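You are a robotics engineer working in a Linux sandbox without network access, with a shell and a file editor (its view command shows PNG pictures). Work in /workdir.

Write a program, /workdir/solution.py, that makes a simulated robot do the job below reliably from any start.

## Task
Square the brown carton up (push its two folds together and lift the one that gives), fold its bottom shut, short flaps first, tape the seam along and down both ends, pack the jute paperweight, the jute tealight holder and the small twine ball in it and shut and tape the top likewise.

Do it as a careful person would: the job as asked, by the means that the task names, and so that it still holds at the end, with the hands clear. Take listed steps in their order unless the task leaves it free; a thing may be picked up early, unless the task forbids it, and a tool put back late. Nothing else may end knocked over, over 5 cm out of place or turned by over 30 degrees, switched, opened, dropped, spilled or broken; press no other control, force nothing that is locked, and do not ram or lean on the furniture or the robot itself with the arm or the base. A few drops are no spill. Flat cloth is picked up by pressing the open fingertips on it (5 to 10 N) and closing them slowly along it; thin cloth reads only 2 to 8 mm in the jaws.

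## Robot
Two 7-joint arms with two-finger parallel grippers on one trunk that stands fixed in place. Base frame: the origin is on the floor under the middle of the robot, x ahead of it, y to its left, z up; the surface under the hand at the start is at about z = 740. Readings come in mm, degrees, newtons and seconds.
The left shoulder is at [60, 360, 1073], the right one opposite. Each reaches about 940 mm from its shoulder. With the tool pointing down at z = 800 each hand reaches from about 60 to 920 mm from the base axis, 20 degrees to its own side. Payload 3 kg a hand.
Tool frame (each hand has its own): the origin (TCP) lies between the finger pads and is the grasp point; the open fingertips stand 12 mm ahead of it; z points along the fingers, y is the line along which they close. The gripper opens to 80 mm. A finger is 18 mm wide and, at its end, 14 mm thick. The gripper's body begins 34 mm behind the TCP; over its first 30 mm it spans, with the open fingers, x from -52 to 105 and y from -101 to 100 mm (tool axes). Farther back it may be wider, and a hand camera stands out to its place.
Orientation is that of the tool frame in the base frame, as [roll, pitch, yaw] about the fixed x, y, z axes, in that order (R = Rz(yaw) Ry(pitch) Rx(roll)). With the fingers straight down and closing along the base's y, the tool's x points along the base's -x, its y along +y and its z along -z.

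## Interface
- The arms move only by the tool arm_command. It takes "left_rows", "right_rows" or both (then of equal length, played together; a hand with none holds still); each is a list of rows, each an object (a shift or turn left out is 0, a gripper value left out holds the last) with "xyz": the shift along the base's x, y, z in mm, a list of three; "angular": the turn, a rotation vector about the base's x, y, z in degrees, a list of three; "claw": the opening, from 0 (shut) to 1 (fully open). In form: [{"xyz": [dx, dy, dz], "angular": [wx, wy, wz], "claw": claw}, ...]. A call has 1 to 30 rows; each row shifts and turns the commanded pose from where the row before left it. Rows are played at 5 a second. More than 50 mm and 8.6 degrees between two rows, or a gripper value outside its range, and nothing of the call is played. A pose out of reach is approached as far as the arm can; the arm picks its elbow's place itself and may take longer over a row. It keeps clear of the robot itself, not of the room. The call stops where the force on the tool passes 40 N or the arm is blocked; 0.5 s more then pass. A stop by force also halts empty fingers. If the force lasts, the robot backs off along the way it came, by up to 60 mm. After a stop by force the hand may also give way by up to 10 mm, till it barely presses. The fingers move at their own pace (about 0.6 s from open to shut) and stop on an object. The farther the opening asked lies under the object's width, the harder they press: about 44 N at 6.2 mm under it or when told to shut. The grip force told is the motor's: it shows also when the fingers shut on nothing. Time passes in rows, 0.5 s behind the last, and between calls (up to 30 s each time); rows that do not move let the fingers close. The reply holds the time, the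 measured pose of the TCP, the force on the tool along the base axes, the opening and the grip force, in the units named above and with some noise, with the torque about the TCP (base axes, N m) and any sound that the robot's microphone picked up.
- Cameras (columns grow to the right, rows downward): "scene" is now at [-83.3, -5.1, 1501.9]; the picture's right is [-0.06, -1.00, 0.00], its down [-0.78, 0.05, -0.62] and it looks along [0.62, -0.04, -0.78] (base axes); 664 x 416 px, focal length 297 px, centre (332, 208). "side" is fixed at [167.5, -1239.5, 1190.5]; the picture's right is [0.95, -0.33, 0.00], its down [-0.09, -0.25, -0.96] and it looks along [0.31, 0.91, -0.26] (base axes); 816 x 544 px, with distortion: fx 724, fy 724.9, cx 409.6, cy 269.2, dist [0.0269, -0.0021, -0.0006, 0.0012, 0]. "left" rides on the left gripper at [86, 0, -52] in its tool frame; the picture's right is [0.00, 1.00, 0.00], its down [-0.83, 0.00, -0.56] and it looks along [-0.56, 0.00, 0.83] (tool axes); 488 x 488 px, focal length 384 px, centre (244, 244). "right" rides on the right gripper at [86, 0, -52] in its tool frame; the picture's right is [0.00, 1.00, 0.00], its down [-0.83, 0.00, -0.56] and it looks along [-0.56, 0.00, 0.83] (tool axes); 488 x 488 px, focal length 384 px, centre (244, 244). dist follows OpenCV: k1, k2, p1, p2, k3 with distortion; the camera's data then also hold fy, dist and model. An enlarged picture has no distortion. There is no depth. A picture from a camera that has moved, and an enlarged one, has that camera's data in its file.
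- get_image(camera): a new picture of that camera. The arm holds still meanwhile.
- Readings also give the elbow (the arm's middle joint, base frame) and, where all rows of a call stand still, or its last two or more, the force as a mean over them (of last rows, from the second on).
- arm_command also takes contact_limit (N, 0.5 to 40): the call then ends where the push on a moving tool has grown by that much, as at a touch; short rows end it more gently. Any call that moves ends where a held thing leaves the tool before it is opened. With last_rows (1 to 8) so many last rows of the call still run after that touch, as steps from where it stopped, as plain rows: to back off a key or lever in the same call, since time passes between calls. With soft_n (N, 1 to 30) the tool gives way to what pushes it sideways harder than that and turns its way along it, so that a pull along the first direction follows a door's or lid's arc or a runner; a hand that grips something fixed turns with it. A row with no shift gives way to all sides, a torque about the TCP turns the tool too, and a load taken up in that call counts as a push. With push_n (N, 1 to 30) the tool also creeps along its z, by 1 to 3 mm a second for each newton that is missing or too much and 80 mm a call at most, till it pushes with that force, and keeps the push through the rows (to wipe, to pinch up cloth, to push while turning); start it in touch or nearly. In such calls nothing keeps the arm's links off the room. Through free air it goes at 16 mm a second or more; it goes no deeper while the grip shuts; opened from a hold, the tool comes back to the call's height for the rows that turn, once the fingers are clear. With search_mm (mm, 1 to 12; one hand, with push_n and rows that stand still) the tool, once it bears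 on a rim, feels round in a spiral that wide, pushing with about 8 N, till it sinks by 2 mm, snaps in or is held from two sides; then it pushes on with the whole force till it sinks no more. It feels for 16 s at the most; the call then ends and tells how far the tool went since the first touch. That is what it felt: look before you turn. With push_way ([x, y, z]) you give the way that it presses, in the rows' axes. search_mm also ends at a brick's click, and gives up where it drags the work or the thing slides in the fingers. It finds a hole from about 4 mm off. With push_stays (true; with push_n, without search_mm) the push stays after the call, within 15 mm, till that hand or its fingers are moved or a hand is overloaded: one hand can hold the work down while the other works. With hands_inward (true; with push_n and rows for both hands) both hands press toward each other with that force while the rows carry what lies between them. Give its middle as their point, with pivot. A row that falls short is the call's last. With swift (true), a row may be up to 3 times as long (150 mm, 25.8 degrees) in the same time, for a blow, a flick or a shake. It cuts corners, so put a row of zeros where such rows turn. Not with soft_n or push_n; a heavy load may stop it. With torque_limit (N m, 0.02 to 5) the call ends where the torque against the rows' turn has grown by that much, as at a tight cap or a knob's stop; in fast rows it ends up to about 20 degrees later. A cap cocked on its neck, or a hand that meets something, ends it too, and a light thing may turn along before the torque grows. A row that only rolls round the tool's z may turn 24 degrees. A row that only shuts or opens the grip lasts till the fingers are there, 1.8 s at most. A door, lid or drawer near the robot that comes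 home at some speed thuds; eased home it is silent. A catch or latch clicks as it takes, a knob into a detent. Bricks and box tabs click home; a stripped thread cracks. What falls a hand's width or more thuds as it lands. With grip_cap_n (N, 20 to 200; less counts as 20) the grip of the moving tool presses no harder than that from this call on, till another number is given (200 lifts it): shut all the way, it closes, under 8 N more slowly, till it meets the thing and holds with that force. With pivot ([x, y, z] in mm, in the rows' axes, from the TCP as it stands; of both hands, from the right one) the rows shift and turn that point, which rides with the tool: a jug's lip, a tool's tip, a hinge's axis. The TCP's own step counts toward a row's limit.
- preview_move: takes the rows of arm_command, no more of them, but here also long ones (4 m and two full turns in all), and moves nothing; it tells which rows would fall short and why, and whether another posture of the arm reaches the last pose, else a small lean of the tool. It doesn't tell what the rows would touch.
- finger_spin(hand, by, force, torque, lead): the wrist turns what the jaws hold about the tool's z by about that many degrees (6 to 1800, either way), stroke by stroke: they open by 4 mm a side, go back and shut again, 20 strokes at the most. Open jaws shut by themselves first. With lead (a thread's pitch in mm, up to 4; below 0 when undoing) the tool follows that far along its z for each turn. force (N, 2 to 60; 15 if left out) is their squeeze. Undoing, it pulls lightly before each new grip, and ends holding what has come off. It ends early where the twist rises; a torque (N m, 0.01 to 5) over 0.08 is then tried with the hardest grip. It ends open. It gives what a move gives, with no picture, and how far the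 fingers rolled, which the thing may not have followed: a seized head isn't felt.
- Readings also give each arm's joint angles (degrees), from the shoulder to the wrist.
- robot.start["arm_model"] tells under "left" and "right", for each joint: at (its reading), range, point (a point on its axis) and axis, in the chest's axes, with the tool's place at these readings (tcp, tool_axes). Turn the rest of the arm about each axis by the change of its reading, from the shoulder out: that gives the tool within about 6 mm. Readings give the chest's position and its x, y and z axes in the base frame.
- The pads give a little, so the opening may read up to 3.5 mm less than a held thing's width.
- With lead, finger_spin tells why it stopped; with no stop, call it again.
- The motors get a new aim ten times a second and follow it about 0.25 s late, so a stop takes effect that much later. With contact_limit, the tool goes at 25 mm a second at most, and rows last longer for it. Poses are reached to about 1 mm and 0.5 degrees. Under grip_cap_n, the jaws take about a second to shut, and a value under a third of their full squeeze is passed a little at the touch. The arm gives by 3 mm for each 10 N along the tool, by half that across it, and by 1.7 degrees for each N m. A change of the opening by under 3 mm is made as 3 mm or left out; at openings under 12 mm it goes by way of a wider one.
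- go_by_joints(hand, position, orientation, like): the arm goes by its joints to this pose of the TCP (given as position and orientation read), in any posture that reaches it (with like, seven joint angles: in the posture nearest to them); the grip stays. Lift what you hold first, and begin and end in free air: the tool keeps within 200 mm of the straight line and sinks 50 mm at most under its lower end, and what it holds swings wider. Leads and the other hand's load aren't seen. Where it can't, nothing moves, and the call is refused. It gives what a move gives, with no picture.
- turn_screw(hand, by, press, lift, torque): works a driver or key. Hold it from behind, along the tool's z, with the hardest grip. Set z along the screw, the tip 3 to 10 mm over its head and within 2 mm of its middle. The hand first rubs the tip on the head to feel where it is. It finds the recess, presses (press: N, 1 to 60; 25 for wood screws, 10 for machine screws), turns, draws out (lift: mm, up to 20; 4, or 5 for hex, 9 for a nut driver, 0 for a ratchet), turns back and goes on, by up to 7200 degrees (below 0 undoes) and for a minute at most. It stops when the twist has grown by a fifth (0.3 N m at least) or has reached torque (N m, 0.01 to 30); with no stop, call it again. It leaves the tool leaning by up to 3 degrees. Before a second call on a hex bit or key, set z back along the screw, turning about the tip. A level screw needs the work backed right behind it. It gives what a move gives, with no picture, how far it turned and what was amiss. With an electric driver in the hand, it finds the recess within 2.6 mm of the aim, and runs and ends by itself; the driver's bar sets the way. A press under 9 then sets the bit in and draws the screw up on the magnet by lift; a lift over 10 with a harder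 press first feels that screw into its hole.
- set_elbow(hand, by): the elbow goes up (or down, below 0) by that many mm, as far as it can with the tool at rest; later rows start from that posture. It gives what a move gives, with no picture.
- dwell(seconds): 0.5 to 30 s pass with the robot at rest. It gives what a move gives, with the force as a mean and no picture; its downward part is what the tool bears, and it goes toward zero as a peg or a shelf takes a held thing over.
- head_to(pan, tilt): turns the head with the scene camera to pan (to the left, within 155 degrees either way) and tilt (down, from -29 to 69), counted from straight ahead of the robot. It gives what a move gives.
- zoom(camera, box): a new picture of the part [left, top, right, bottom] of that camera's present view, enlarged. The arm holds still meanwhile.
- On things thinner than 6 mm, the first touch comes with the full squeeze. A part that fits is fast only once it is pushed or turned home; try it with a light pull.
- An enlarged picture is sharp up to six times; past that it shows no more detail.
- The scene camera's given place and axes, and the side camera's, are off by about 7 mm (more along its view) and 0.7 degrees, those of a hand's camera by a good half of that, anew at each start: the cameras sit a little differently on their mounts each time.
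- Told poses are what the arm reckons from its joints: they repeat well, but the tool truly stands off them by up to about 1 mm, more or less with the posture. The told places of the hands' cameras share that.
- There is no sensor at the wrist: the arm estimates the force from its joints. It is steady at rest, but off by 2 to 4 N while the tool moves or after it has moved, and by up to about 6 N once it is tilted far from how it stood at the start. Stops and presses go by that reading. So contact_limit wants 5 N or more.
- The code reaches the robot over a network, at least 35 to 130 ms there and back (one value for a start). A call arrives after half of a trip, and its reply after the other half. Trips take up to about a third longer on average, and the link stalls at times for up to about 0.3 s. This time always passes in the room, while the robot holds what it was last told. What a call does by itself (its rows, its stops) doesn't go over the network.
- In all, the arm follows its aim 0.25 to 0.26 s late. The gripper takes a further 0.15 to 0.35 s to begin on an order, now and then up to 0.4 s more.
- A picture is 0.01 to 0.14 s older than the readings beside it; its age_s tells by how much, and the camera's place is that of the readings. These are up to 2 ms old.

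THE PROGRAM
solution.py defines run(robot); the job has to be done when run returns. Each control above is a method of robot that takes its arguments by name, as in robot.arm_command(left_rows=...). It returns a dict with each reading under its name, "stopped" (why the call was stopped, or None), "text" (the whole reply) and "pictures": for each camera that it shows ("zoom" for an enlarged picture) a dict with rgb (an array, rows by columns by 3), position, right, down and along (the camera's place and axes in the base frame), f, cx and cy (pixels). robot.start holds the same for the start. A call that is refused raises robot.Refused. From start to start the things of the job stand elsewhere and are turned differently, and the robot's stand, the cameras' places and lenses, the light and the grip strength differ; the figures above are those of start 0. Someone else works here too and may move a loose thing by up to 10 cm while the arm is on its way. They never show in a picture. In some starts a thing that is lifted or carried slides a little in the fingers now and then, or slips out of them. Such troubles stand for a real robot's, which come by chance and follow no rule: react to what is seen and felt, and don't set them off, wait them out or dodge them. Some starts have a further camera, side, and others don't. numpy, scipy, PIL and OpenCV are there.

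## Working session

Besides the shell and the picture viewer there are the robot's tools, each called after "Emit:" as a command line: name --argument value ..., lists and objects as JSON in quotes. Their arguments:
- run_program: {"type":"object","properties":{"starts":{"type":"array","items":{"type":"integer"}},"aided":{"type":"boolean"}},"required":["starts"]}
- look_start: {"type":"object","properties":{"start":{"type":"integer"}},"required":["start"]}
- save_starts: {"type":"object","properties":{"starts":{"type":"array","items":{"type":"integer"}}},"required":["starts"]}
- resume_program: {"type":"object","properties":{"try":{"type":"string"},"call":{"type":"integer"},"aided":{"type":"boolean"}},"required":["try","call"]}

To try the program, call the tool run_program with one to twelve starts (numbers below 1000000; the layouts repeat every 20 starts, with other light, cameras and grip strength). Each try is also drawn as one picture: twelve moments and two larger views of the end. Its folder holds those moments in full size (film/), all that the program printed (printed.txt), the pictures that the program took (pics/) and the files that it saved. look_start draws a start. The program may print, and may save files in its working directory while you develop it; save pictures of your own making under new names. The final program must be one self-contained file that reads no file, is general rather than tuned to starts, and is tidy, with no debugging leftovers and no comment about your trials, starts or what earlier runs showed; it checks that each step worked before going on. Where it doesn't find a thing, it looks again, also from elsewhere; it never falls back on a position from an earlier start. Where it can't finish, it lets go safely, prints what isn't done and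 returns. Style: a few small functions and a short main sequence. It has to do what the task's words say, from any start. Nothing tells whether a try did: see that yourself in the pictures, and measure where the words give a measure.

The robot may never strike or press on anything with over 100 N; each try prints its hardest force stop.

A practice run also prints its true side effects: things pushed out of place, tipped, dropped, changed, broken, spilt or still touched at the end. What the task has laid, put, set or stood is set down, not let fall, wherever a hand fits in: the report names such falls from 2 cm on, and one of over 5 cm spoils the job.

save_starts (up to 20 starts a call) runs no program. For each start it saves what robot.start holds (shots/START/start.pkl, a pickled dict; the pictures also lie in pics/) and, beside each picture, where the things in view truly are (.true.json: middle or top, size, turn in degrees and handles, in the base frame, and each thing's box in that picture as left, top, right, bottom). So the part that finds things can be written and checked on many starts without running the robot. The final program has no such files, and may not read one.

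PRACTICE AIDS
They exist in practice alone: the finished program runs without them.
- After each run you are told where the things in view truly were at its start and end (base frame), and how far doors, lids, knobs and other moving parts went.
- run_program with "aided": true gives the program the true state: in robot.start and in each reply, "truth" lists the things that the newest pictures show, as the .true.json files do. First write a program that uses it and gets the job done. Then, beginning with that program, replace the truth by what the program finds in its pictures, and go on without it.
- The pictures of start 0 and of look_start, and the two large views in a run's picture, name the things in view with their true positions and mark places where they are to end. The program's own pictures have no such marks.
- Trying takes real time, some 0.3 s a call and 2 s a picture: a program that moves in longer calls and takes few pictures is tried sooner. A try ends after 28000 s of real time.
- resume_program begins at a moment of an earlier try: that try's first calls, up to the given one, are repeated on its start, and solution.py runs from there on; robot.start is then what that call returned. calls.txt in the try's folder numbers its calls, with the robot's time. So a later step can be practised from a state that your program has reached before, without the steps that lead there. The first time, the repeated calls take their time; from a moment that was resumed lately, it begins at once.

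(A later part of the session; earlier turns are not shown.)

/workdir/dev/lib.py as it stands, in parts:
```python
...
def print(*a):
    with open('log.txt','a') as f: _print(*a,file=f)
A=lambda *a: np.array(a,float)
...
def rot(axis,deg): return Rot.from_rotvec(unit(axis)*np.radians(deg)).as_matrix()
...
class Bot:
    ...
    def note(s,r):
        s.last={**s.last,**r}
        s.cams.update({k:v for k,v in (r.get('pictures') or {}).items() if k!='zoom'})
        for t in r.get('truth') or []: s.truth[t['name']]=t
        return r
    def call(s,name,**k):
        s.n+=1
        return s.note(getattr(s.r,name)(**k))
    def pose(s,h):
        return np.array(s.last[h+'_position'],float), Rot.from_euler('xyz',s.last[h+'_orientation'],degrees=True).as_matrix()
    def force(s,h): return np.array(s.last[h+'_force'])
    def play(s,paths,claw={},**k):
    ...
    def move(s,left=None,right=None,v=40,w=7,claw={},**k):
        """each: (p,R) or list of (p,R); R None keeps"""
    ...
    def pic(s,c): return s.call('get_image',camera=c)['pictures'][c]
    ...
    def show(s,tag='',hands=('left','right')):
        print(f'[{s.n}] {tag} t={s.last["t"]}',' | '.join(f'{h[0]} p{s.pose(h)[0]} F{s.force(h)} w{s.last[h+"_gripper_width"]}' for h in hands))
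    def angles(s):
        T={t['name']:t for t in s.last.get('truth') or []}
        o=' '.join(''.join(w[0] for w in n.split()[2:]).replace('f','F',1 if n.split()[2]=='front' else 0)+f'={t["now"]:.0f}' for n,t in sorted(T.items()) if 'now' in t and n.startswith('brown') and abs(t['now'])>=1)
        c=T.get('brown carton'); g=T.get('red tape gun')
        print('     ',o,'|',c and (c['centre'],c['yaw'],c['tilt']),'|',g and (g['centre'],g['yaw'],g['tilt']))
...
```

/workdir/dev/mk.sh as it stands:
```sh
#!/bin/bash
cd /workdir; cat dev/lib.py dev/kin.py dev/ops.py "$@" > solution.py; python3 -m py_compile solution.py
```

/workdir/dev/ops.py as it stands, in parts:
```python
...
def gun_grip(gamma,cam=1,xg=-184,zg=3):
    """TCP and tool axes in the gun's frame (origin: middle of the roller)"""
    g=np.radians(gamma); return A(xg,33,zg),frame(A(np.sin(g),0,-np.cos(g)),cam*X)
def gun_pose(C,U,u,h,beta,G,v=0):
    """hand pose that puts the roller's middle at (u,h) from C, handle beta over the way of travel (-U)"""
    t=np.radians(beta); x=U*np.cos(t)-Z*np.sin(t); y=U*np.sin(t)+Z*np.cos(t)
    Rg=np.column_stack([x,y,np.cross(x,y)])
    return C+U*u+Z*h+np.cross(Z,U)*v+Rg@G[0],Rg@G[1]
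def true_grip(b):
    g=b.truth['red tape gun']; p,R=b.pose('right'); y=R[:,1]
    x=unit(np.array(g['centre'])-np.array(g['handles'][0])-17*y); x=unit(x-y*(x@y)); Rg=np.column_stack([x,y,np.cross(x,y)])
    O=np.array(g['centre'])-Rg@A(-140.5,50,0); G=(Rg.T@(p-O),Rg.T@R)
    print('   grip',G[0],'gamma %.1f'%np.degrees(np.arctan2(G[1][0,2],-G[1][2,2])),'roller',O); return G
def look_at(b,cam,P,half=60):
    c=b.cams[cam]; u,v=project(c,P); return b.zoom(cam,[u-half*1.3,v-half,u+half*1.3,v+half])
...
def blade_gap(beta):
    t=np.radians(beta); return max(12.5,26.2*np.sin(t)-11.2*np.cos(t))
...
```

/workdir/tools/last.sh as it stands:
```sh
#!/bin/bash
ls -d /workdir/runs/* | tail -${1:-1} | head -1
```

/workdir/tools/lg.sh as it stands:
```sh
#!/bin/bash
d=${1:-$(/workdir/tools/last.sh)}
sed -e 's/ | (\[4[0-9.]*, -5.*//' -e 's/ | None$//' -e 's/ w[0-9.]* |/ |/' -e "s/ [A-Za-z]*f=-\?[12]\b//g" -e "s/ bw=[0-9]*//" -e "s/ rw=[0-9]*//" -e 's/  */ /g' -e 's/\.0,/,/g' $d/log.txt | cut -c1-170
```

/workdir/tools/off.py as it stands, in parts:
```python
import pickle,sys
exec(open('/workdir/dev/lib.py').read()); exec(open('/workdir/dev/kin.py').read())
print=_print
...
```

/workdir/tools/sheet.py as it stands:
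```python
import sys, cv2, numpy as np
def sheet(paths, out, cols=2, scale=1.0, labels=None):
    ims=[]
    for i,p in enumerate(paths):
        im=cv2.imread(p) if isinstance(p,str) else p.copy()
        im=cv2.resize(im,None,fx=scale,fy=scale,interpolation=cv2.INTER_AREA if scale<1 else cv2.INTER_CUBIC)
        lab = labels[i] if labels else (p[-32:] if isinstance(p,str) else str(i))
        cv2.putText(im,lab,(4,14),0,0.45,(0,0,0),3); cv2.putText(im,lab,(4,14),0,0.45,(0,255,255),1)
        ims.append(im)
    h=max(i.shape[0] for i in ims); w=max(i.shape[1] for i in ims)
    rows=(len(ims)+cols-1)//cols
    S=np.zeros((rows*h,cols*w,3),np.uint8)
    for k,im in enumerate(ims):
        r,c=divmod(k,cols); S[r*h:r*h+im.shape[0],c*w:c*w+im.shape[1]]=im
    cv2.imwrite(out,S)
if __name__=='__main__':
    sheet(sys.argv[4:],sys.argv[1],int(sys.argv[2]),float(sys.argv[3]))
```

Emit:
resume_program --try "031_start0" --call 115 --aided true

```text
start 0: the program ran to its end; ended at 328 s after 23 calls; force stops 0; side effects: carton front bottom is still touched; tape gun is still touched; picture: runs/033_start0/film.png
truly, at the start (base frame, mm): brown carton middle [547.0, -151.0, 742.0], turned -83.0 degrees; jute paperweight middle [496.0, 182.0, 765.0], turned 20.0 degrees; brown carton inside top [503.0, -156.0, 828.0], turned -83.0 degrees; jute tealight holder middle [530.0, 88.0, 769.0], turned 20.0 degrees; small twine ball middle [462.0, 276.0, 770.0], turned 20.0 degrees; brown carton back bottom flap middle [474.0, -330.0, 752.0], turned to 0.0 degrees (shut 90.0, open 0.0); brown carton back wall middle [568.0, -319.0, 752.0], turned to 178.0 degrees (shut 90.0, open 0.0); brown carton right bottom flap middle [482.0, -365.0, 745.0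], turned to -0.0 degrees (shut 90.0, open 0.0); brown carton right wall middle [572.0, -354.0, 745.0], turned to 2.0 degrees (shut 90.0, open 0.0); project board middle [496.0, 182.0, 744.0], turned 20.0 degrees; brown carton front bottom flap middle [454.0, -162.0, 742.0], turned to 0.0 degrees (shut 90.0, open 0.0); brown carton back top flap middle [661.0, -308.0, 752.0], turned to 0.0 degrees (shut 90.0, open 0.0); brown carton left bottom flap middle [454.0, -126.0, 749.0], turned to 0.0 degrees (shut 90.0, open 0.0); brown carton left wall middle [543.0, -116.0, 749.0], turned to 2.0 degrees (shut 90.0, open 0.0); brown carton right top flap middle [661.0, -343.0, 745.0], turned to -0.0 degrees (shut 90.0, open 0.0); brown carton front top flap middle [640.0, -139.0, 742.0], turned to 0.0 degrees (shut 90.0, open 0.0)
truly, at the end (base frame, mm): brown carton middle [413.0, -183.0, 876.0], turned -104.0 degrees; jute paperweight middle [496.0, 182.0, 765.0], turned 20.0 degrees; brown carton inside top [498.0, -203.0, 921.0], turned -104.0 degrees; jute tealight holder middle [530.0, 87.0, 769.0], turned 20.0 degrees; small twine ball middle [462.0, 276.0, 770.0], turned 20.0 degrees; brown carton front bottom flap middle [455.0, -193.0, 927.0], turned to 90.3 degrees (shut 90.0, open 0.0); red tape gun middle [495.0, -202.0, 1091.0], turned 76.0 degrees; brown carton back bottom flap middle [539.0, -217.0, 927.0], turned to 90.3 degrees (shut 90.0, open 0.0); brown carton right bottom flap middle [480.0, -281.0, 923.0], turned to 90.0 degrees (shut 90.0, open 0.0); brown carton front top flap middle [414.0, -183.0, 783.0], turned to 0.5 degrees (shut 90.0, open 0.0); brown carton back wall middle [581.0, -227.0, 876.0], turned to 91.3 degrees (shut 90.0, open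 0.0); brown carton right wall middle [469.0, -323.0, 876.0], turned to 88.7 degrees (shut 90.0, open 0.0); brown carton back top flap middle [580.0, -227.0, 783.0], turned to 1.9 degrees (shut 90.0, open 0.0); brown carton right top flap middle [469.0, -323.0, 787.0], turned to -0.0 degrees (shut 90.0, open 0.0); carton leaflet middle [802.0, -151.0, 873.0], turned -77.0 degrees; project board middle [496.0, 182.0, 744.0], turned 20.0 degrees
truly, parts that move: brown carton back bottom flap turns from 90 (shut) to 0 (open) degrees: 0 at the start, 0 to 90.3 on the way, 90.3 at the end; brown carton back wall turns from 90 (shut) to 0 (open) degrees: 178 at the start, 91.3 to 178 on the way, 91.3 at the end; brown carton right bottom flap turns from 90 (shut) to 0 (open) degrees: -0 at the start, -0 to 90 on the way, 90 at the end; brown carton right wall turns from 90 (shut) to 0 (open) degrees: 2 at the start, 2 to 88.7 on the way, 88.7 at the end; brown carton front bottom flap turns from 90 (shut) to 0 (open) degrees: 0 at the start, 0 to 90.3 on the way, 90.3 at the end; brown carton back top flap turns from 90 (shut) to 0 (open) degrees: 0 at the start, 0 to 2.4 on the way, 1.9 at the end; brown carton left bottom flap turns from 90 (shut) to 0 (open) degrees: 0 at the start, 0 to 90 on the way, 90 at the end; brown carton left wall turns from 90 (shut) to 0 (open) degrees: 2 at the start, 2 to 88.7 on the way, 88.7 at the end
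```

```bash
cd /workdir && tools/lg.sh; d=$(tools/last.sh); python3 tools/sheet.py view/a.png 3 0.6 $(ls $d/pics/*side.png | tail -3) $(ls $d/pics/*left.png | tail -2)
```

```text
[34.3, -22.5, 8.8, 147.5, -120.2, 8.5, -51.5] [-39.2, -5.7, 9.8, 154.7, 22.8, 20.1, -50.0]
[4] t=299.3 l p[ 446. -157.7 945.1] F[-0.1 1.2 4.4] | r p[ 443.1 -584.4 921.5] F[ 0.4 0.8 -3.9] w22.0
 bbf=53 Fbf=85 lbf=90 rbf=89 | ([414, -183, 876.0], -104, 90)
[39.5, 19.1, 15.2, 121.3, -130.7, 29.1, -38.6] [-39.2, -5.7, 9.8, 154.7, 22.8, 20.1, -50.0]
 SHORT 5 left 8.0 1.1 [39.5, 19.6, 15.3, 121.2, -131.6, 29.9, -37.7]
[6] hold t=301.5 l p[ 447. -158.4 942.2] F[ 0.4 0.2 15.9] | r p[ 443. -584.3 921.6] F[ 0.5 0.7 -4. ] w22.0
 bbf=53 Fbf=90 lbf=90 rbf=90 | ([414, -183, 876.0], -104, 90)
[39.5, 19.6, 15.3, 121.2, -131.7, 29.9, -37.6] [6.3, 50, 23, 46.3, 47.3, 138.1, 61.8]
[39.5, 19.6, 15.3, 121.2, -131.7, 29.9, -37.6] [6.9, 48.7, 19.3, 64.1, 37.8, 127.1, 44.1]
[9] t=311.0 l p[ 447.1 -158.2 942.2] F[ 1.3 0. 15.6] | r p[ 539.8 -35.6 1059.7] F[-1.2 1.2 -5.4] w22.0
 grip [-181.3 32.6 2.3] gamma 13.6 roller [534.8 -47.5 875.9]
 bbf=53 Fbf=90 lbf=90 rbf=90 | ([414, -183, 876.0], -104, 90) | ([543, -14, 1021.0], 77, 90)
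[11] -136 t=313.3 l p[ 447.1 -158.2 942.2] F[ 1.3 -0.1 15.5] | r p[ 534.5 -58.5 1059.3] F[-0.2 2.6 -5.9] w22.0
 bbf=53 Fbf=90 lbf=90 rbf=90 | ([414, -183, 876.0], -104, 90) | ([537, -37, 1020.0], 78, 90)
[13] -127 t=315.3 l p[ 447.1 -158.1 942.2] F[ 1.3 0. 15.5] | r p[ 531.9 -65.4 1059.7] F[ 0.5 7.6 -6.2] w22.0
 bbf=53 Fbf=90 lbf=90 rbf=90 | ([414, -183, 876.0], -104, 90) | ([535, -43, 1021.0], 77, 90)
 grip [-181.9 33. 2.4] gamma 13.9 roller [527. -72.3 875. ]
[14] up t=317.4 l p[ 447.2 -158.1 942.2] F[ 1.4 -0.3 15.4] | r p[ 532.2 -65.6 1107.8] F[ 0.6 5. -8. ] w22.0
 bbf=53 Fbf=90 lbf=90 rbf=90 | ([414, -183, 876.0], -104, 90) | ([535, -43, 1070.0], 77, 90)
 grip [-181. 32.7 2.7] gamma 14.0 roller [527.1 -72.4 924. ]
[16] over t=319.7 l p[ 447.2 -158.1 942.2] F[ 2. -0.7 14.7] | r p[ 539.3 -87.5 1186.2] F[-0.8 2.2 -5.9] w22.0
 bbf=53 Fbf=90 lbf=90 lw=89 rbf=90 | ([414, -183, 876.0], -104, 90) | ([542, -66, 1147.0], 78, 90)
[19] down t=322.0 l p[ 447.1 -158.2 942.2] F[ 2.1 -1. 15. ] | r p[ 527. -84.2 1125.3] F[-0.1 0.2 -1.4] w22.0
 bbf=90 Fbf=90 lbf=90 lw=89 rbf=90 | ([414, -183, 876.0], -104, 90) | ([530, -63, 1087.0], 77, 90)
[20] down t=323.0 l p[ 446.8 -158.1 942.2] F[ 2.1 -1. 14.3] | r p[ 526.9 -83.6 1125.2] F[-0.4 0. 11.5] w22.0
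 bbf=90 Fbf=90 lbf=90 lw=89 rbf=90 | ([414, -183, 876.0], -104, 90) | ([530, -62, 1086.0], 77, 90)
 grip [-181.7 32.5 2.4] gamma 13.5 roller [522.2 -96.1 941. ]
[21] top t=327.6 l p[ 446.9 -158.1 942.2] F[ 2.2 -0.7 14.3] | r p[ 489.6 -232.8 1122. ] F[-2.1 3.8 9.3] w22.0
 bbf=90 Fbf=90 lbf=90 lw=89 rbf=90 | ([413, -183, 876.0], -104, 90) | ([495, -202, 1091.0], 76, 90)
 grip [-180.9 32.5 2.1] gamma 14.0 roller [ 496. -196.4 942. ]
[39.5, 19.6, 15.3, 121.2, -131.7, 29.9, -37.6] [-11.8, 25.5, 17.3, 90.4, 29.5, 134.5, 12.3]
```

View /workdir/view/a.png

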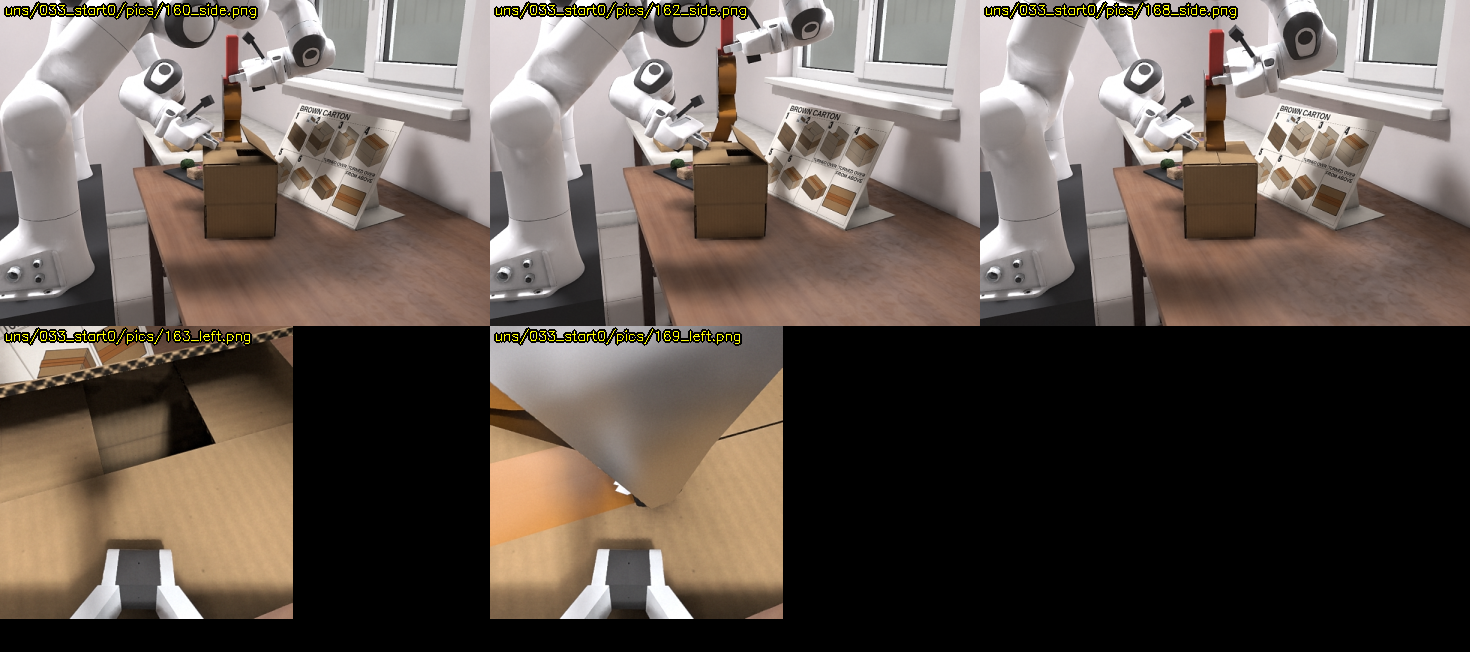

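```bash
cd /workdir
cat > dev/e25.py <<'EOF'
def run(robot):
    b=Bot(robot)
    J=lambda:print(b.last['left_joint angles'],b.last['right_joint angles'])
    C=A(497.5,-204,927); U=rot(Z,-104)@X; V=np.cross(Z,U)
    G=gun_grip(13.5,-1,-181.4,2.3); gp=lambda u,h,be,v=0: gun_pose(C,-U,-u,h,be,G,-v)
    b.pic('side'); look=lambda:look_at(b,'side',C+U*125-Z*10,60)
    S=lambda t:(b.show(t,['right']),b.angles())
    b.move(right=[gp(60,10,60),gp(110,9,45),gp(122,9,45)],v=8); S('end'); true_grip(b)
    b.move(right=[gp(130,6,45),gp(130,-3,45),gp(128,-15,45)],v=4); S('corner'); look()
    b.move(right=gp(128,-52,45),v=6); S('down'); true_grip(b); look()
    for be in (52,60,68):
        b.move(right=gp(123.5+blade_gap(be)-8,-52,be),w=3); S(be); look()
    b.move(right=gp(190,-52,68),v=10); S('off'); look()
    b.move(right=gp(260,0,68),v=20); S('away'); look(); J()
EOF
dev/mk.sh dev/e25.py
```

```text
(no output)
```

Emit:
resume_program --try "033_start0" --call 138 --aided true

```text
start 0: the program ran to its end; ended at 345 s after 16 calls; force stops 0; side effects: carton front bottom is still touched; tape gun is still touched; picture: runs/034_start0/film.png
truly, at the start (base frame, mm): brown carton middle [547.0, -151.0, 742.0], turned -83.0 degrees; jute paperweight middle [496.0, 182.0, 765.0], turned 20.0 degrees; brown carton inside top [503.0, -156.0, 828.0], turned -83.0 degrees; jute tealight holder middle [530.0, 88.0, 769.0], turned 20.0 degrees; small twine ball middle [462.0, 276.0, 770.0], turned 20.0 degrees; brown carton back bottom flap middle [474.0, -330.0, 752.0], turned to 0.0 degrees (shut 90.0, open 0.0); brown carton back wall middle [568.0, -319.0, 752.0], turned to 178.0 degrees (shut 90.0, open 0.0); brown carton right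 bottom flap middle [482.0, -365.0, 745.0], turned to -0.0 degrees (shut 90.0, open 0.0); brown carton right wall middle [572.0, -354.0, 745.0], turned to 2.0 degrees (shut 90.0, open 0.0); project board middle [496.0, 182.0, 744.0], turned 20.0 degrees; brown carton front bottom flap middle [454.0, -162.0, 742.0], turned to 0.0 degrees (shut 90.0, open 0.0); brown carton back top flap middle [661.0, -308.0, 752.0], turned to 0.0 degrees (shut 90.0, open 0.0); brown carton left bottom flap middle [454.0, -126.0, 749.0], turned to 0.0 degrees (shut 90.0, open 0.0); brown carton left wall middle [543.0, -116.0, 749.0], turned to 2.0 degrees (shut 90.0, open 0.0); brown carton right top flap middle [661.0, -343.0, 745.0], turned to -0.0 degrees (shut 90.0, open 0.0); brown carton front top flap middle [640.0, -139.0, 742.0], turned to 0.0 degrees (shut 90.0, open 0.0)
truly, at the end (base frame, mm): brown carton middle [410.0, -182.0, 876.0], turned -104.0 degrees; jute paperweight middle [496.0, 182.0, 765.0], turned 20.0 degrees; brown carton inside top [494.0, -202.0, 921.0], turned -104.0 degrees; jute tealight holder middle [530.0, 87.0, 769.0], turned 20.0 degrees; small twine ball middle [462.0, 276.0, 770.0], turned 20.0 degrees; brown carton front bottom flap middle [452.0, -192.0, 927.0], turned to 90.3 degrees (shut 90.0, open 0.0); red tape gun middle [435.0, -463.0, 1064.0], turned 76.0 degrees; brown carton back bottom flap middle [536.0, -216.0, 927.0], turned to 90.3 degrees (shut 90.0, open 0.0); brown carton left wall middle [522.0, -86.0, 876.0], turned to 88.7 degrees (shut 90.0, open 0.0); brown carton right bottom flap middle [476.0, -281.0, 923.0], turned to 90.3 degrees (shut 90.0, open 0.0); brown carton back wall middle [578.0, -226.0, 876.0],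 turned to 91.3 degrees (shut 90.0, open 0.0); brown carton front top flap middle [412.0, -182.0, 783.0], turned to 3.0 degrees (shut 90.0, open 0.0); brown carton right wall middle [465.0, -322.0, 876.0], turned to 88.7 degrees (shut 90.0, open 0.0); brown carton back top flap middle [578.0, -226.0, 783.0], turned to -0.6 degrees (shut 90.0, open 0.0); brown carton right top flap middle [465.0, -322.0, 787.0], turned to -0.0 degrees (shut 90.0, open 0.0); carton leaflet middle [802.0, -151.0, 873.0], turned -77.0 degrees
truly, parts that move: brown carton back bottom flap turns from 90 (shut) to 0 (open) degrees: 0 at the start, 0 to 90.3 on the way, 90.3 at the end; brown carton back wall turns from 90 (shut) to 0 (open) degrees: 178 at the start, 91.3 to 178 on the way, 91.3 at the end; brown carton right bottom flap turns from 90 (shut) to 0 (open) degrees: -0 at the start, -0 to 90.3 on the way, 90.3 at the end; brown carton right wall turns from 90 (shut) to 0 (open) degrees: 2 at the start, 2 to 88.7 on the way, 88.7 at the end; brown carton front bottom flap turns from 90 (shut) to 0 (open) degrees: 0 at the start, 0 to 90.3 on the way, 90.3 at the end; brown carton back top flap turns from 90 (shut) to 0 (open) degrees: 0 at the start, -7.8 to 1.9 on the way, -0.6 at the end; brown carton left bottom flap turns from 90 (shut) to 0 (open) degrees: 0 at the start, 0 to 90.1 on the way, 90.1 at the end; brown carton left wall turns from 90 (shut) to 0 (open) degrees: 2 at the start, 2 to 88.7 on the way, 88.7 at the end
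```

```bash
cd /workdir && tools/lg.sh; d=$(tools/last.sh); python3 tools/sheet.py view/a.png 4 0.45 $(ls $d/pics/*zoom*.png | tail -7)
```

```text
[2] end t=333.6 r p[ 444.7 -424.8 1085.5] F[-0.1 3.8 4. ] w22.8
 bbf=90 Fbf=90 lbf=90 rbf=90 | ([413, -183, 876.0], -104, 90) | ([452, -384, 1072.0], 76, 90)
 grip [-179.4 30.6 2.6] gamma 13.9 roller [ 466.3 -320.8 937.7]
[3] corner t=336.1 r p[ 443.5 -431.3 1063.4] F[-1.4 0.9 11.1] w25.8
 bbf=90 Fbf=90 lbf=90 rbf=90 | ([413, -183, 876.0], -104, 90) | ([451, -390, 1058.0], 76, 89)
 SHORT 5 right 1.2 3.4 [-28.9, 29, 14.4, 99.7, 8.8, 132.4, -35.1]
[5] down t=338.2 r p[ 442.5 -431.3 1026.4] F[-1.5 -0.7 15. ] w32.0
 bbf=90 Fbf=90 lbf=90 lw=89 rbf=90 | ([413, -183, 876.0], -104, 90) | ([450, -390, 1031.0], 74, 86)
 grip [-168.7 18.8 3.2] gamma 12.2 roller [ 468.9 -320.7 900.3]
 SHORT 7 right 1.7 4.4 [-26.5, 27.4, 14, 99.5, 10.5, 132.8, -28.1]
[7] 52 t=339.4 r p[ 448.1 -413.2 1039.9] F[-2.1 -2.6 15.4] w32.5
 bbf=90 Fbf=90 lbf=90 lw=89 rbf=90 | ([413, -183, 876.0], -104, 90) | ([456, -371, 1041.0], 74, 85)
 SHORT 9 right 4.2 6.0 [-24.1, 25.9, 13.4, 99.2, 12.4, 133.1, -20.4]
[9] 60 t=340.6 r p[ 453.2 -394.4 1052.7] F[-1.2 -3.9 23.8] w33.5
 bbf=90 Fbf=90 lbf=90 lw=89 rbf=90 | ([412, -182, 876.0], -104, 90) | ([461, -352, 1050.0], 75, 86)
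 SHORT 11 right 6.2 7.0 [-21.2, 25.7, 13.1, 98.2, 13.8, 134.1, -12.1]
[11] 68 t=341.9 r p[ 458. -373.2 1061.7] F[-1.9 -3.4 30.7] w35.8
 bbf=90 btf=-5 Fbf=90 Ftf=8 lbf=90 lw=89 rbf=90 | ([403, -180, 876.0], -104, 90) | ([464, -330, 1056.0], 78, 89)
 SHORT 13 right 4.6 7.4 [-24.3, 25.3, 11.5, 98.5, 8.2, 134.8, -18.0]
[13] off t=343.7 r p[ 445.9 -422.7 1059.2] F[-0.9 6.6 25.5] w36.2
 bbf=90 btf=-8 Fbf=90 Ftf=10 lbf=90 rbf=90 | ([399, -179, 875.0], -104, 90) | ([452, -379, 1054.0], 79, 89)
[15] away t=345.4 r p[ 427.8 -494.7 1102.5] F[-0.6 1.9 -5.7] w22.0
 bbf=90 Fbf=90 Ftf=3 lbf=90 rbf=90 | ([410, -182, 876.0], -104, 90) | ([435, -463, 1064.0], 76, 90)
[39.5, 19.6, 15.4, 121.2, -131.7, 29.9, -37.5] [-26.9, 22.3, 8.5, 95, -1.5, 140.4, -18.8]
```

View /workdir/view/a.png

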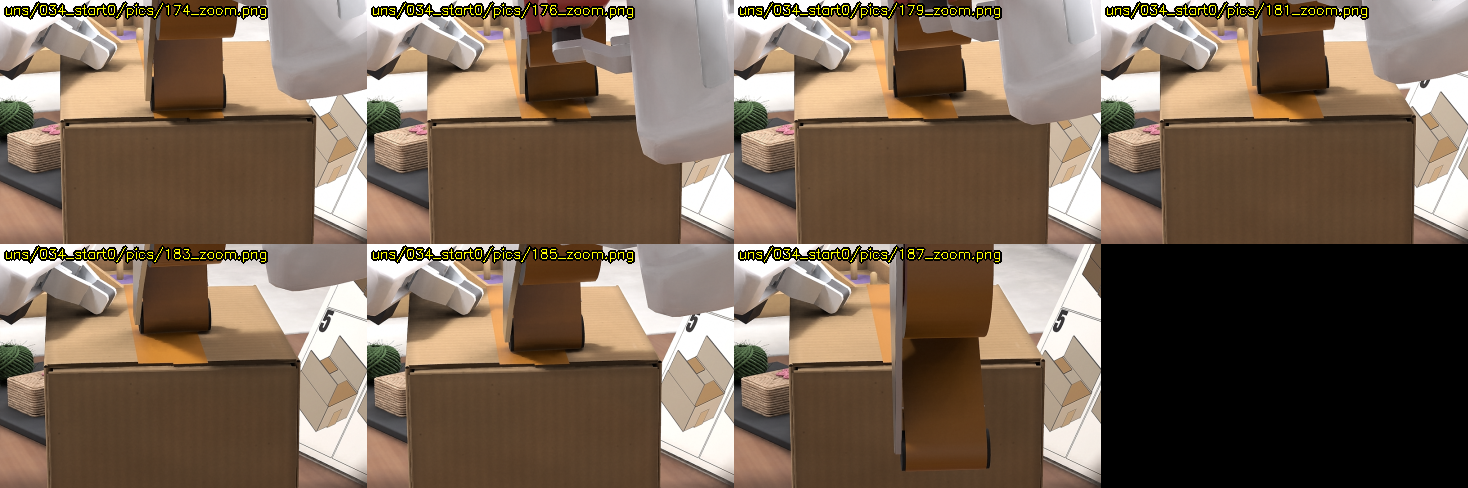

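```bash
cd /workdir && cat > dev/e25.py <<'EOF'
def run(robot):
    b=Bot(robot)
    J=lambda:print(b.last['left_joint angles'],b.last['right_joint angles'])
    C=A(497.5,-204,927); U=rot(Z,-104)@X; V=np.cross(Z,U)
    G=gun_grip(13.5,-1,-181.4,2.3); gp=lambda u,h,be,v=0: gun_pose(C,-U,-u,h,be,G,-v)
    b.pic('side'); look=lambda:look_at(b,'side',C+U*125-Z*20,50)
    S=lambda t:(b.show(t,['right']),b.angles())
    b.move(right=[gp(130,15,45),gp(144,13,45),gp(144,-5,45)],v=6); S('corner'); true_grip(b)
    b.move(right=gp(129,-5,45),v=4); S('in'); look()
    b.move(right=gp(129,-52,45),v=6); S('down'); true_grip(b); look()
    for be in (52,60,68):
        b.move(right=gp(123.5+blade_gap(be)-7,-52,be),w=3); S(be); look()
    b.move(right=gp(190,-52,68),v=10); S('off'); look()
    b.move(right=gp(260,60,68),v=20); S('away'); look(); J()
EOF
dev/mk.sh dev/e25.py
```

```text
(no output)
```

Emit:
resume_program --try "034_start0" --call 140 --aided true

```text
start 0: the program ran to its end; ended at 347 s after 16 calls; force stops 0; side effects: carton front bottom is still touched; tape gun is still touched; picture: runs/035_start0/film.png
truly, at the start (base frame, mm): brown carton middle [547.0, -151.0, 742.0], turned -83.0 degrees; jute paperweight middle [496.0, 182.0, 765.0], turned 20.0 degrees; brown carton inside top [503.0, -156.0, 828.0], turned -83.0 degrees; jute tealight holder middle [530.0, 88.0, 769.0], turned 20.0 degrees; small twine ball middle [462.0, 276.0, 770.0], turned 20.0 degrees; brown carton back bottom flap middle [474.0, -330.0, 752.0], turned to 0.0 degrees (shut 90.0, open 0.0); brown carton back wall middle [568.0, -319.0, 752.0], turned to 178.0 degrees (shut 90.0, open 0.0); brown carton right bottom flap middle [482.0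, -365.0, 745.0], turned to -0.0 degrees (shut 90.0, open 0.0); brown carton right wall middle [572.0, -354.0, 745.0], turned to 2.0 degrees (shut 90.0, open 0.0); project board middle [496.0, 182.0, 744.0], turned 20.0 degrees; brown carton front bottom flap middle [454.0, -162.0, 742.0], turned to 0.0 degrees (shut 90.0, open 0.0); brown carton back top flap middle [661.0, -308.0, 752.0], turned to 0.0 degrees (shut 90.0, open 0.0); brown carton left bottom flap middle [454.0, -126.0, 749.0], turned to 0.0 degrees (shut 90.0, open 0.0); brown carton left wall middle [543.0, -116.0, 749.0], turned to 2.0 degrees (shut 90.0, open 0.0); brown carton right top flap middle [661.0, -343.0, 745.0], turned to -0.0 degrees (shut 90.0, open 0.0); brown carton front top flap middle [640.0, -139.0, 742.0], turned to 0.0 degrees (shut 90.0, open 0.0)
truly, at the end (base frame, mm): brown carton middle [415.0, -179.0, 876.0], turned -103.0 degrees; jute paperweight middle [496.0, 182.0, 765.0], turned 20.0 degrees; brown carton inside top [499.0, -198.0, 921.0], turned -103.0 degrees; jute tealight holder middle [530.0, 87.0, 769.0], turned 20.0 degrees; small twine ball middle [462.0, 276.0, 770.0], turned 20.0 degrees; brown carton front bottom flap middle [457.0, -188.0, 927.0], turned to 90.3 degrees (shut 90.0, open 0.0); red tape gun middle [432.0, -464.0, 1132.0], turned 76.0 degrees; brown carton back bottom flap middle [541.0, -211.0, 927.0], turned to 90.3 degrees (shut 90.0, open 0.0); brown carton right bottom flap middle [483.0, -276.0, 923.0], turned to 90.0 degrees (shut 90.0, open 0.0); brown carton left wall middle [526.0, -80.0, 876.0], turned to 88.7 degrees (shut 90.0, open 0.0); brown carton back wall middle [583.0, -220.0, 876.0], turned to 91.3 degrees (shut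 90.0, open 0.0); brown carton front top flap middle [415.0, -179.0, 783.0], turned to 0.6 degrees (shut 90.0, open 0.0); brown carton right wall middle [472.0, -318.0, 876.0], turned to 88.7 degrees (shut 90.0, open 0.0); brown carton back top flap middle [582.0, -220.0, 783.0], turned to 1.3 degrees (shut 90.0, open 0.0); brown carton right top flap middle [472.0, -318.0, 787.0], turned to -0.0 degrees (shut 90.0, open 0.0); carton leaflet middle [802.0, -151.0, 873.0], turned -77.0 degrees
truly, parts that move: brown carton back bottom flap turns from 90 (shut) to 0 (open) degrees: 0 at the start, 0 to 90.3 on the way, 90.3 at the end; brown carton back wall turns from 90 (shut) to 0 (open) degrees: 178 at the start, 91.3 to 178 on the way, 91.3 at the end; brown carton right bottom flap turns from 90 (shut) to 0 (open) degrees: -0 at the start, -0 to 90 on the way, 90 at the end; brown carton right wall turns from 90 (shut) to 0 (open) degrees: 2 at the start, 2 to 88.7 on the way, 88.7 at the end; brown carton front bottom flap turns from 90 (shut) to 0 (open) degrees: 0 at the start, 0 to 90.3 on the way, 90.3 at the end; brown carton back top flap turns from 90 (shut) to 0 (open) degrees: 0 at the start, 0 to 1.9 on the way, 1.3 at the end; brown carton left bottom flap turns from 90 (shut) to 0 (open) degrees: 0 at the start, 0 to 0 on the way, 0 at the end; brown carton left wall turns from 90 (shut) to 0 (open) degrees: 2 at the start, 2 to 88.7 on the way, 88.7 at the end
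```

```bash
cd /workdir && tools/lg.sh; d=$(tools/last.sh); python3 tools/sheet.py view/a.png 4 0.45 $(ls $d/pics/*zoom*.png | tail -7)
```

```text
[2] corner t=335.8 r p[ 438.5 -446.9 1070.4] F[-0.3 2.3 -4.9] w22.0
 bbf=90 Fbf=90 rbf=90 | ([413, -183, 876.0], -104, 90) | ([445, -407, 1052.0], 76, 90)
 grip [-181.4 32.9 2.7] gamma 14.1 roller [ 457.6 -349.6 914.9]
[3] in t=337.2 r p[ 442.8 -432.4 1071.4] F[-0.3 1. -6.3] w22.0
 bbf=90 Fbf=90 rbf=90 | ([413, -183, 876.0], -104, 90) | ([450, -393, 1053.0], 76, 90)
[5] down t=339.4 r p[ 442.5 -432.5 1023.3] F[-1. 0.7 -5.7] w22.0
 bbf=90 Fbf=90 lw=89 rbf=90 | ([413, -183, 876.0], -104, 90) | ([449, -393, 1005.0], 76, 90)
 grip [-181.1 33.1 2.6] gamma 14.1 roller [ 461.5 -335.5 867.9]
[7] 52 t=340.7 r p[ 446.9 -416.3 1036.3] F[-2.3 -5. -4.2] w22.0
 bbf=90 Fbf=90 lw=89 rbf=90 | ([413, -183, 876.0], -104, 90) | ([453, -380, 1013.0], 76, 90)
 SHORT 9 right 3.9 3.0 [-22.5, 25.2, 12.2, 99.8, 10.3, 131.9, -13.8]
[9] 60 t=341.9 r p[ 451.6 -398.2 1048.1] F[-1.7 -7.3 -1.3] w22.0
 bbf=90 Fbf=90 lw=89 rbf=90 | ([413, -182, 876.0], -103, 90) | ([457, -365, 1020.0], 75, 90)
[11] 68 t=343.2 r p[ 457.1 -378.5 1055.5] F[ -4.1 -11.1 2.3] w22.0
 bbf=90 Fbf=90 lw=89 rbf=90 | ([415, -179, 876.0], -103, 90) | ([462, -349, 1023.0], 76, 90)
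[13] off t=345.0 r p[ 444.3 -425.2 1052.8] F[-0.8 2.7 -6. ] w22.0
 bbf=90 Fbf=90 lw=89 rbf=90 | ([415, -179, 876.0], -103, 90) | ([449, -396, 1021.0], 76, 90)
[15] away t=347.1 r p[ 427.2 -493.7 1164.1] F[-0.7 1.6 -7.4] w22.0
 bbf=90 Fbf=90 lw=89 rbf=90 | ([415, -179, 876.0], -103, 90) | ([432, -464, 1132.0], 76, 90)
[39.5, 19.6, 15.4, 121.2, -131.7, 29.9, -37.6] [-26.9, 19.8, 8.7, 89.5, -1.3, 148.3, -18.8]
```

View /workdir/view/a.png

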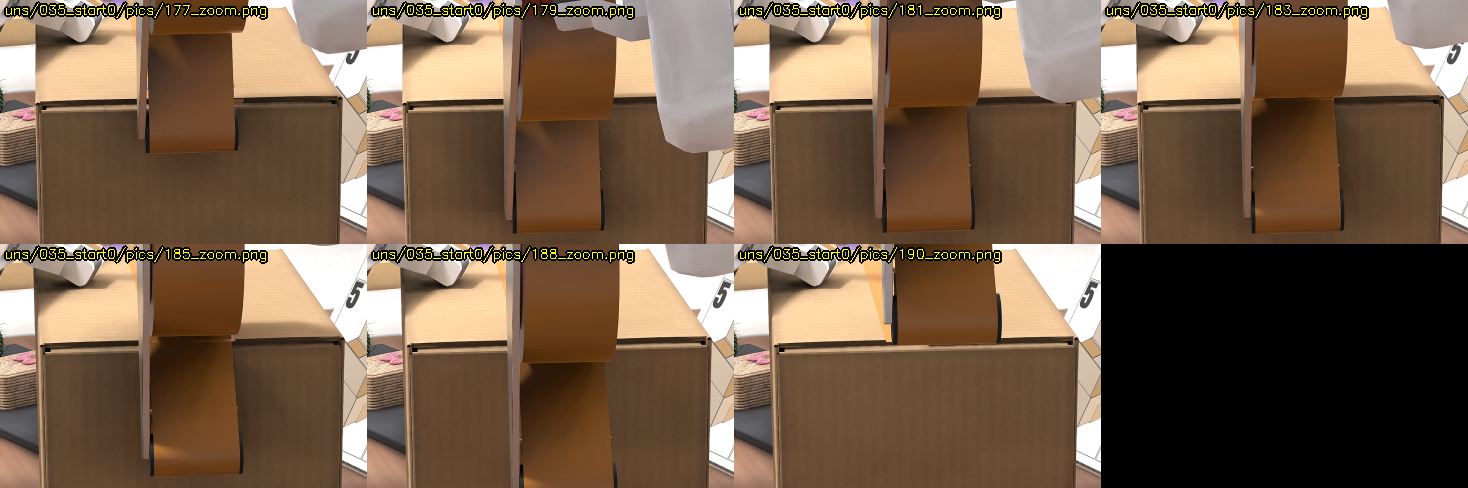

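```bash
cd /workdir
python3 - <<'EOF'
s=open('/workdir/dev/lib.py').read()
s=s.replace("        s.last={**s.last,**r}\n","        s.last={**s.last,**r}\n        for k in r:\n            if 'sound' in k and r[k]: print('   SOUND',s.n,r[k])\n")
s=s.replace("    def force(s,h)","    def sync(s,*hs):\n        for h in hs or ('left','right'): s.cmd[h]=s.pose(h)\n    def force(s,h)")
open('/workdir/dev/lib.py','w').write(s)
s=open('/workdir/dev/e25.py').read()
s=s.replace("S('corner'); true_grip(b)","b.call('dwell',seconds=.5); b.sync('right'); b.move(right=gp(144,-5,45)); S('corner'); true_grip(b); print(list(b.last))")
s=s.replace("gp(129,","gp(128,").replace("(52,60,68)","(52,58,64)").replace("-52,68","-52,64").replace("gp(260,60,68)","gp(260,110,64)").replace("S(be);","S(be); print(b.last['text'][-150:]);")
open('/workdir/dev/e25.py','w').write(s)
EOF
dev/mk.sh dev/e25.py
```

```text
(no output)
```

Emit:
resume_program --try "034_start0" --call 140 --aided true

```text
start 0: the program ran to its end; ended at 349 s after 18 calls; force stops 0; side effects: carton front bottom is still touched; tape gun is still touched; picture: runs/036_start0/film.png
truly, at the start (base frame, mm): brown carton middle [547.0, -151.0, 742.0], turned -83.0 degrees; jute paperweight middle [496.0, 182.0, 765.0], turned 20.0 degrees; brown carton inside top [503.0, -156.0, 828.0], turned -83.0 degrees; jute tealight holder middle [530.0, 88.0, 769.0], turned 20.0 degrees; small twine ball middle [462.0, 276.0, 770.0], turned 20.0 degrees; brown carton back bottom flap middle [474.0, -330.0, 752.0], turned to 0.0 degrees (shut 90.0, open 0.0); brown carton back wall middle [568.0, -319.0, 752.0], turned to 178.0 degrees (shut 90.0, open 0.0); brown carton right bottom flap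 middle [482.0, -365.0, 745.0], turned to -0.0 degrees (shut 90.0, open 0.0); brown carton right wall middle [572.0, -354.0, 745.0], turned to 2.0 degrees (shut 90.0, open 0.0); project board middle [496.0, 182.0, 744.0], turned 20.0 degrees; brown carton front bottom flap middle [454.0, -162.0, 742.0], turned to 0.0 degrees (shut 90.0, open 0.0); brown carton back top flap middle [661.0, -308.0, 752.0], turned to 0.0 degrees (shut 90.0, open 0.0); brown carton left bottom flap middle [454.0, -126.0, 749.0], turned to 0.0 degrees (shut 90.0, open 0.0); brown carton left wall middle [543.0, -116.0, 749.0], turned to 2.0 degrees (shut 90.0, open 0.0); brown carton right top flap middle [661.0, -343.0, 745.0], turned to -0.0 degrees (shut 90.0, open 0.0); brown carton front top flap middle [640.0, -139.0, 742.0], turned to 0.0 degrees (shut 90.0, open 0.0)
truly, at the end (base frame, mm): brown carton middle [415.0, -178.0, 876.0], turned -102.0 degrees; jute paperweight middle [496.0, 182.0, 765.0], turned 20.0 degrees; brown carton inside top [500.0, -196.0, 921.0], turned -102.0 degrees; jute tealight holder middle [530.0, 87.0, 769.0], turned 20.0 degrees; small twine ball middle [462.0, 276.0, 770.0], turned 20.0 degrees; brown carton front bottom flap middle [457.0, -187.0, 927.0], turned to 90.3 degrees (shut 90.0, open 0.0); red tape gun middle [431.0, -472.0, 1186.0], turned 76.0 degrees; brown carton back bottom flap middle [542.0, -209.0, 927.0], turned to 90.2 degrees (shut 90.0, open 0.0); brown carton right bottom flap middle [484.0, -275.0, 923.0], turned to 90.0 degrees (shut 90.0, open 0.0); brown carton left wall middle [526.0, -79.0, 876.0], turned to 88.7 degrees (shut 90.0, open 0.0); brown carton back wall middle [584.0, -218.0, 876.0], turned to 91.3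 degrees (shut 90.0, open 0.0); brown carton front top flap middle [416.0, -178.0, 783.0], turned to 0.9 degrees (shut 90.0, open 0.0); brown carton right wall middle [474.0, -317.0, 876.0], turned to 88.7 degrees (shut 90.0, open 0.0); brown carton back top flap middle [583.0, -218.0, 783.0], turned to 1.0 degrees (shut 90.0, open 0.0); brown carton right top flap middle [473.0, -317.0, 787.0], turned to -0.0 degrees (shut 90.0, open 0.0); carton leaflet middle [802.0, -151.0, 873.0], turned -77.0 degrees
truly, parts that move: brown carton back bottom flap turns from 90 (shut) to 0 (open) degrees: 0 at the start, 0 to 90.3 on the way, 90.2 at the end; brown carton back wall turns from 90 (shut) to 0 (open) degrees: 178 at the start, 91.3 to 178 on the way, 91.3 at the end; brown carton right bottom flap turns from 90 (shut) to 0 (open) degrees: -0 at the start, -0 to 90 on the way, 90 at the end; brown carton right wall turns from 90 (shut) to 0 (open) degrees: 2 at the start, 2 to 88.7 on the way, 88.7 at the end; brown carton front bottom flap turns from 90 (shut) to 0 (open) degrees: 0 at the start, 0 to 90.3 on the way, 90.3 at the end; brown carton back top flap turns from 90 (shut) to 0 (open) degrees: 0 at the start, 0 to 1.9 on the way, 1 at the end; brown carton left bottom flap turns from 90 (shut) to 0 (open) degrees: 0 at the start, 0 to 0 on the way, 0 at the end; brown carton left wall turns from 90 (shut) to 0 (open) degrees: 2 at the start, 2 to 88.7 on the way, 88.7 at the end
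```

```bash
cd /workdir && tools/lg.sh | grep -v "^ bbf"; d=$(tools/last.sh); python3 tools/sheet.py view/a.png 4 0.45 $(ls $d/pics/*zoom*.png | tail -4)
```

```text
[4] corner t=337.7 r p[ 439.8 -446.1 1073.8] F[-0.3 1.7 -5.9] w22.0
 grip [-181.1 33.1 2.7] gamma 13.7 roller [ 462.6 -344. 922.3]
['stopped', 'text', 't', 'left_position', 'left_orientation', 'left_force', 'left_wrist_torque', 'left_gripper_width', 'left_gripper_force', 'left_joint angles', 'left_el
[5] in t=339.0 r p[ 443.9 -431.9 1074.4] F[-2. -6.8 -7. ] w22.0
[7] down t=341.3 r p[ 443.1 -432. 1026.5] F[-2. -2.7 -5.1] w22.0
 grip [-180.5 33.5 2.6] gamma 13.9 roller [ 463.8 -333.7 872.9]
[9] 52 t=342.5 r p[ 447.5 -416. 1038.3] F[-3.1 -5.3 -7.2] w22.0
 position: [-0.2, -0.2, 1073.0]
chest axes: [[1, 0, 0.0002], [0, 1, 0.0001], [-0.0002, -0.0001, 1.0]]
head pan, tilt: [-3.6, 51.4]
heard: snap
[11] 58 t=343.6 r p[ 451.3 -401.5 1047.7] F[-3.5 -7.7 -2.3] w22.0
260.0]
chest position: [-0.3, -0.3, 1073.0]
chest axes: [[1, 0, 0.0003], [0, 1, 0.0002], [-0.0003, -0.0002, 1.0]]
head pan, tilt: [-3.6, 51.4]
[13] 64 t=344.6 r p[ 455.1 -385.2 1054.2] F[-1.4 -7. -0.7] w22.0
270.0]
chest position: [-0.3, -0.3, 1073.0]
chest axes: [[1, 0, 0.0003], [0, 1, 0.0002], [-0.0003, -0.0002, 1.0]]
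head pan, tilt: [-3.6, 51.4]
[15] off t=346.5 r p[ 442.5 -436.8 1052.8] F[-0.3 3.7 -5.5] w22.0
[17] away t=348.9 r p[ 425.1 -504.8 1214.7] F[-0.4 1.6 -9.1] w22.0
[39.5, 19.6, 15.4, 121.2, -131.7, 29.9, -37.6] [-28.8, 19.9, 9.3, 82.3, -1, 156, -24.6]
```

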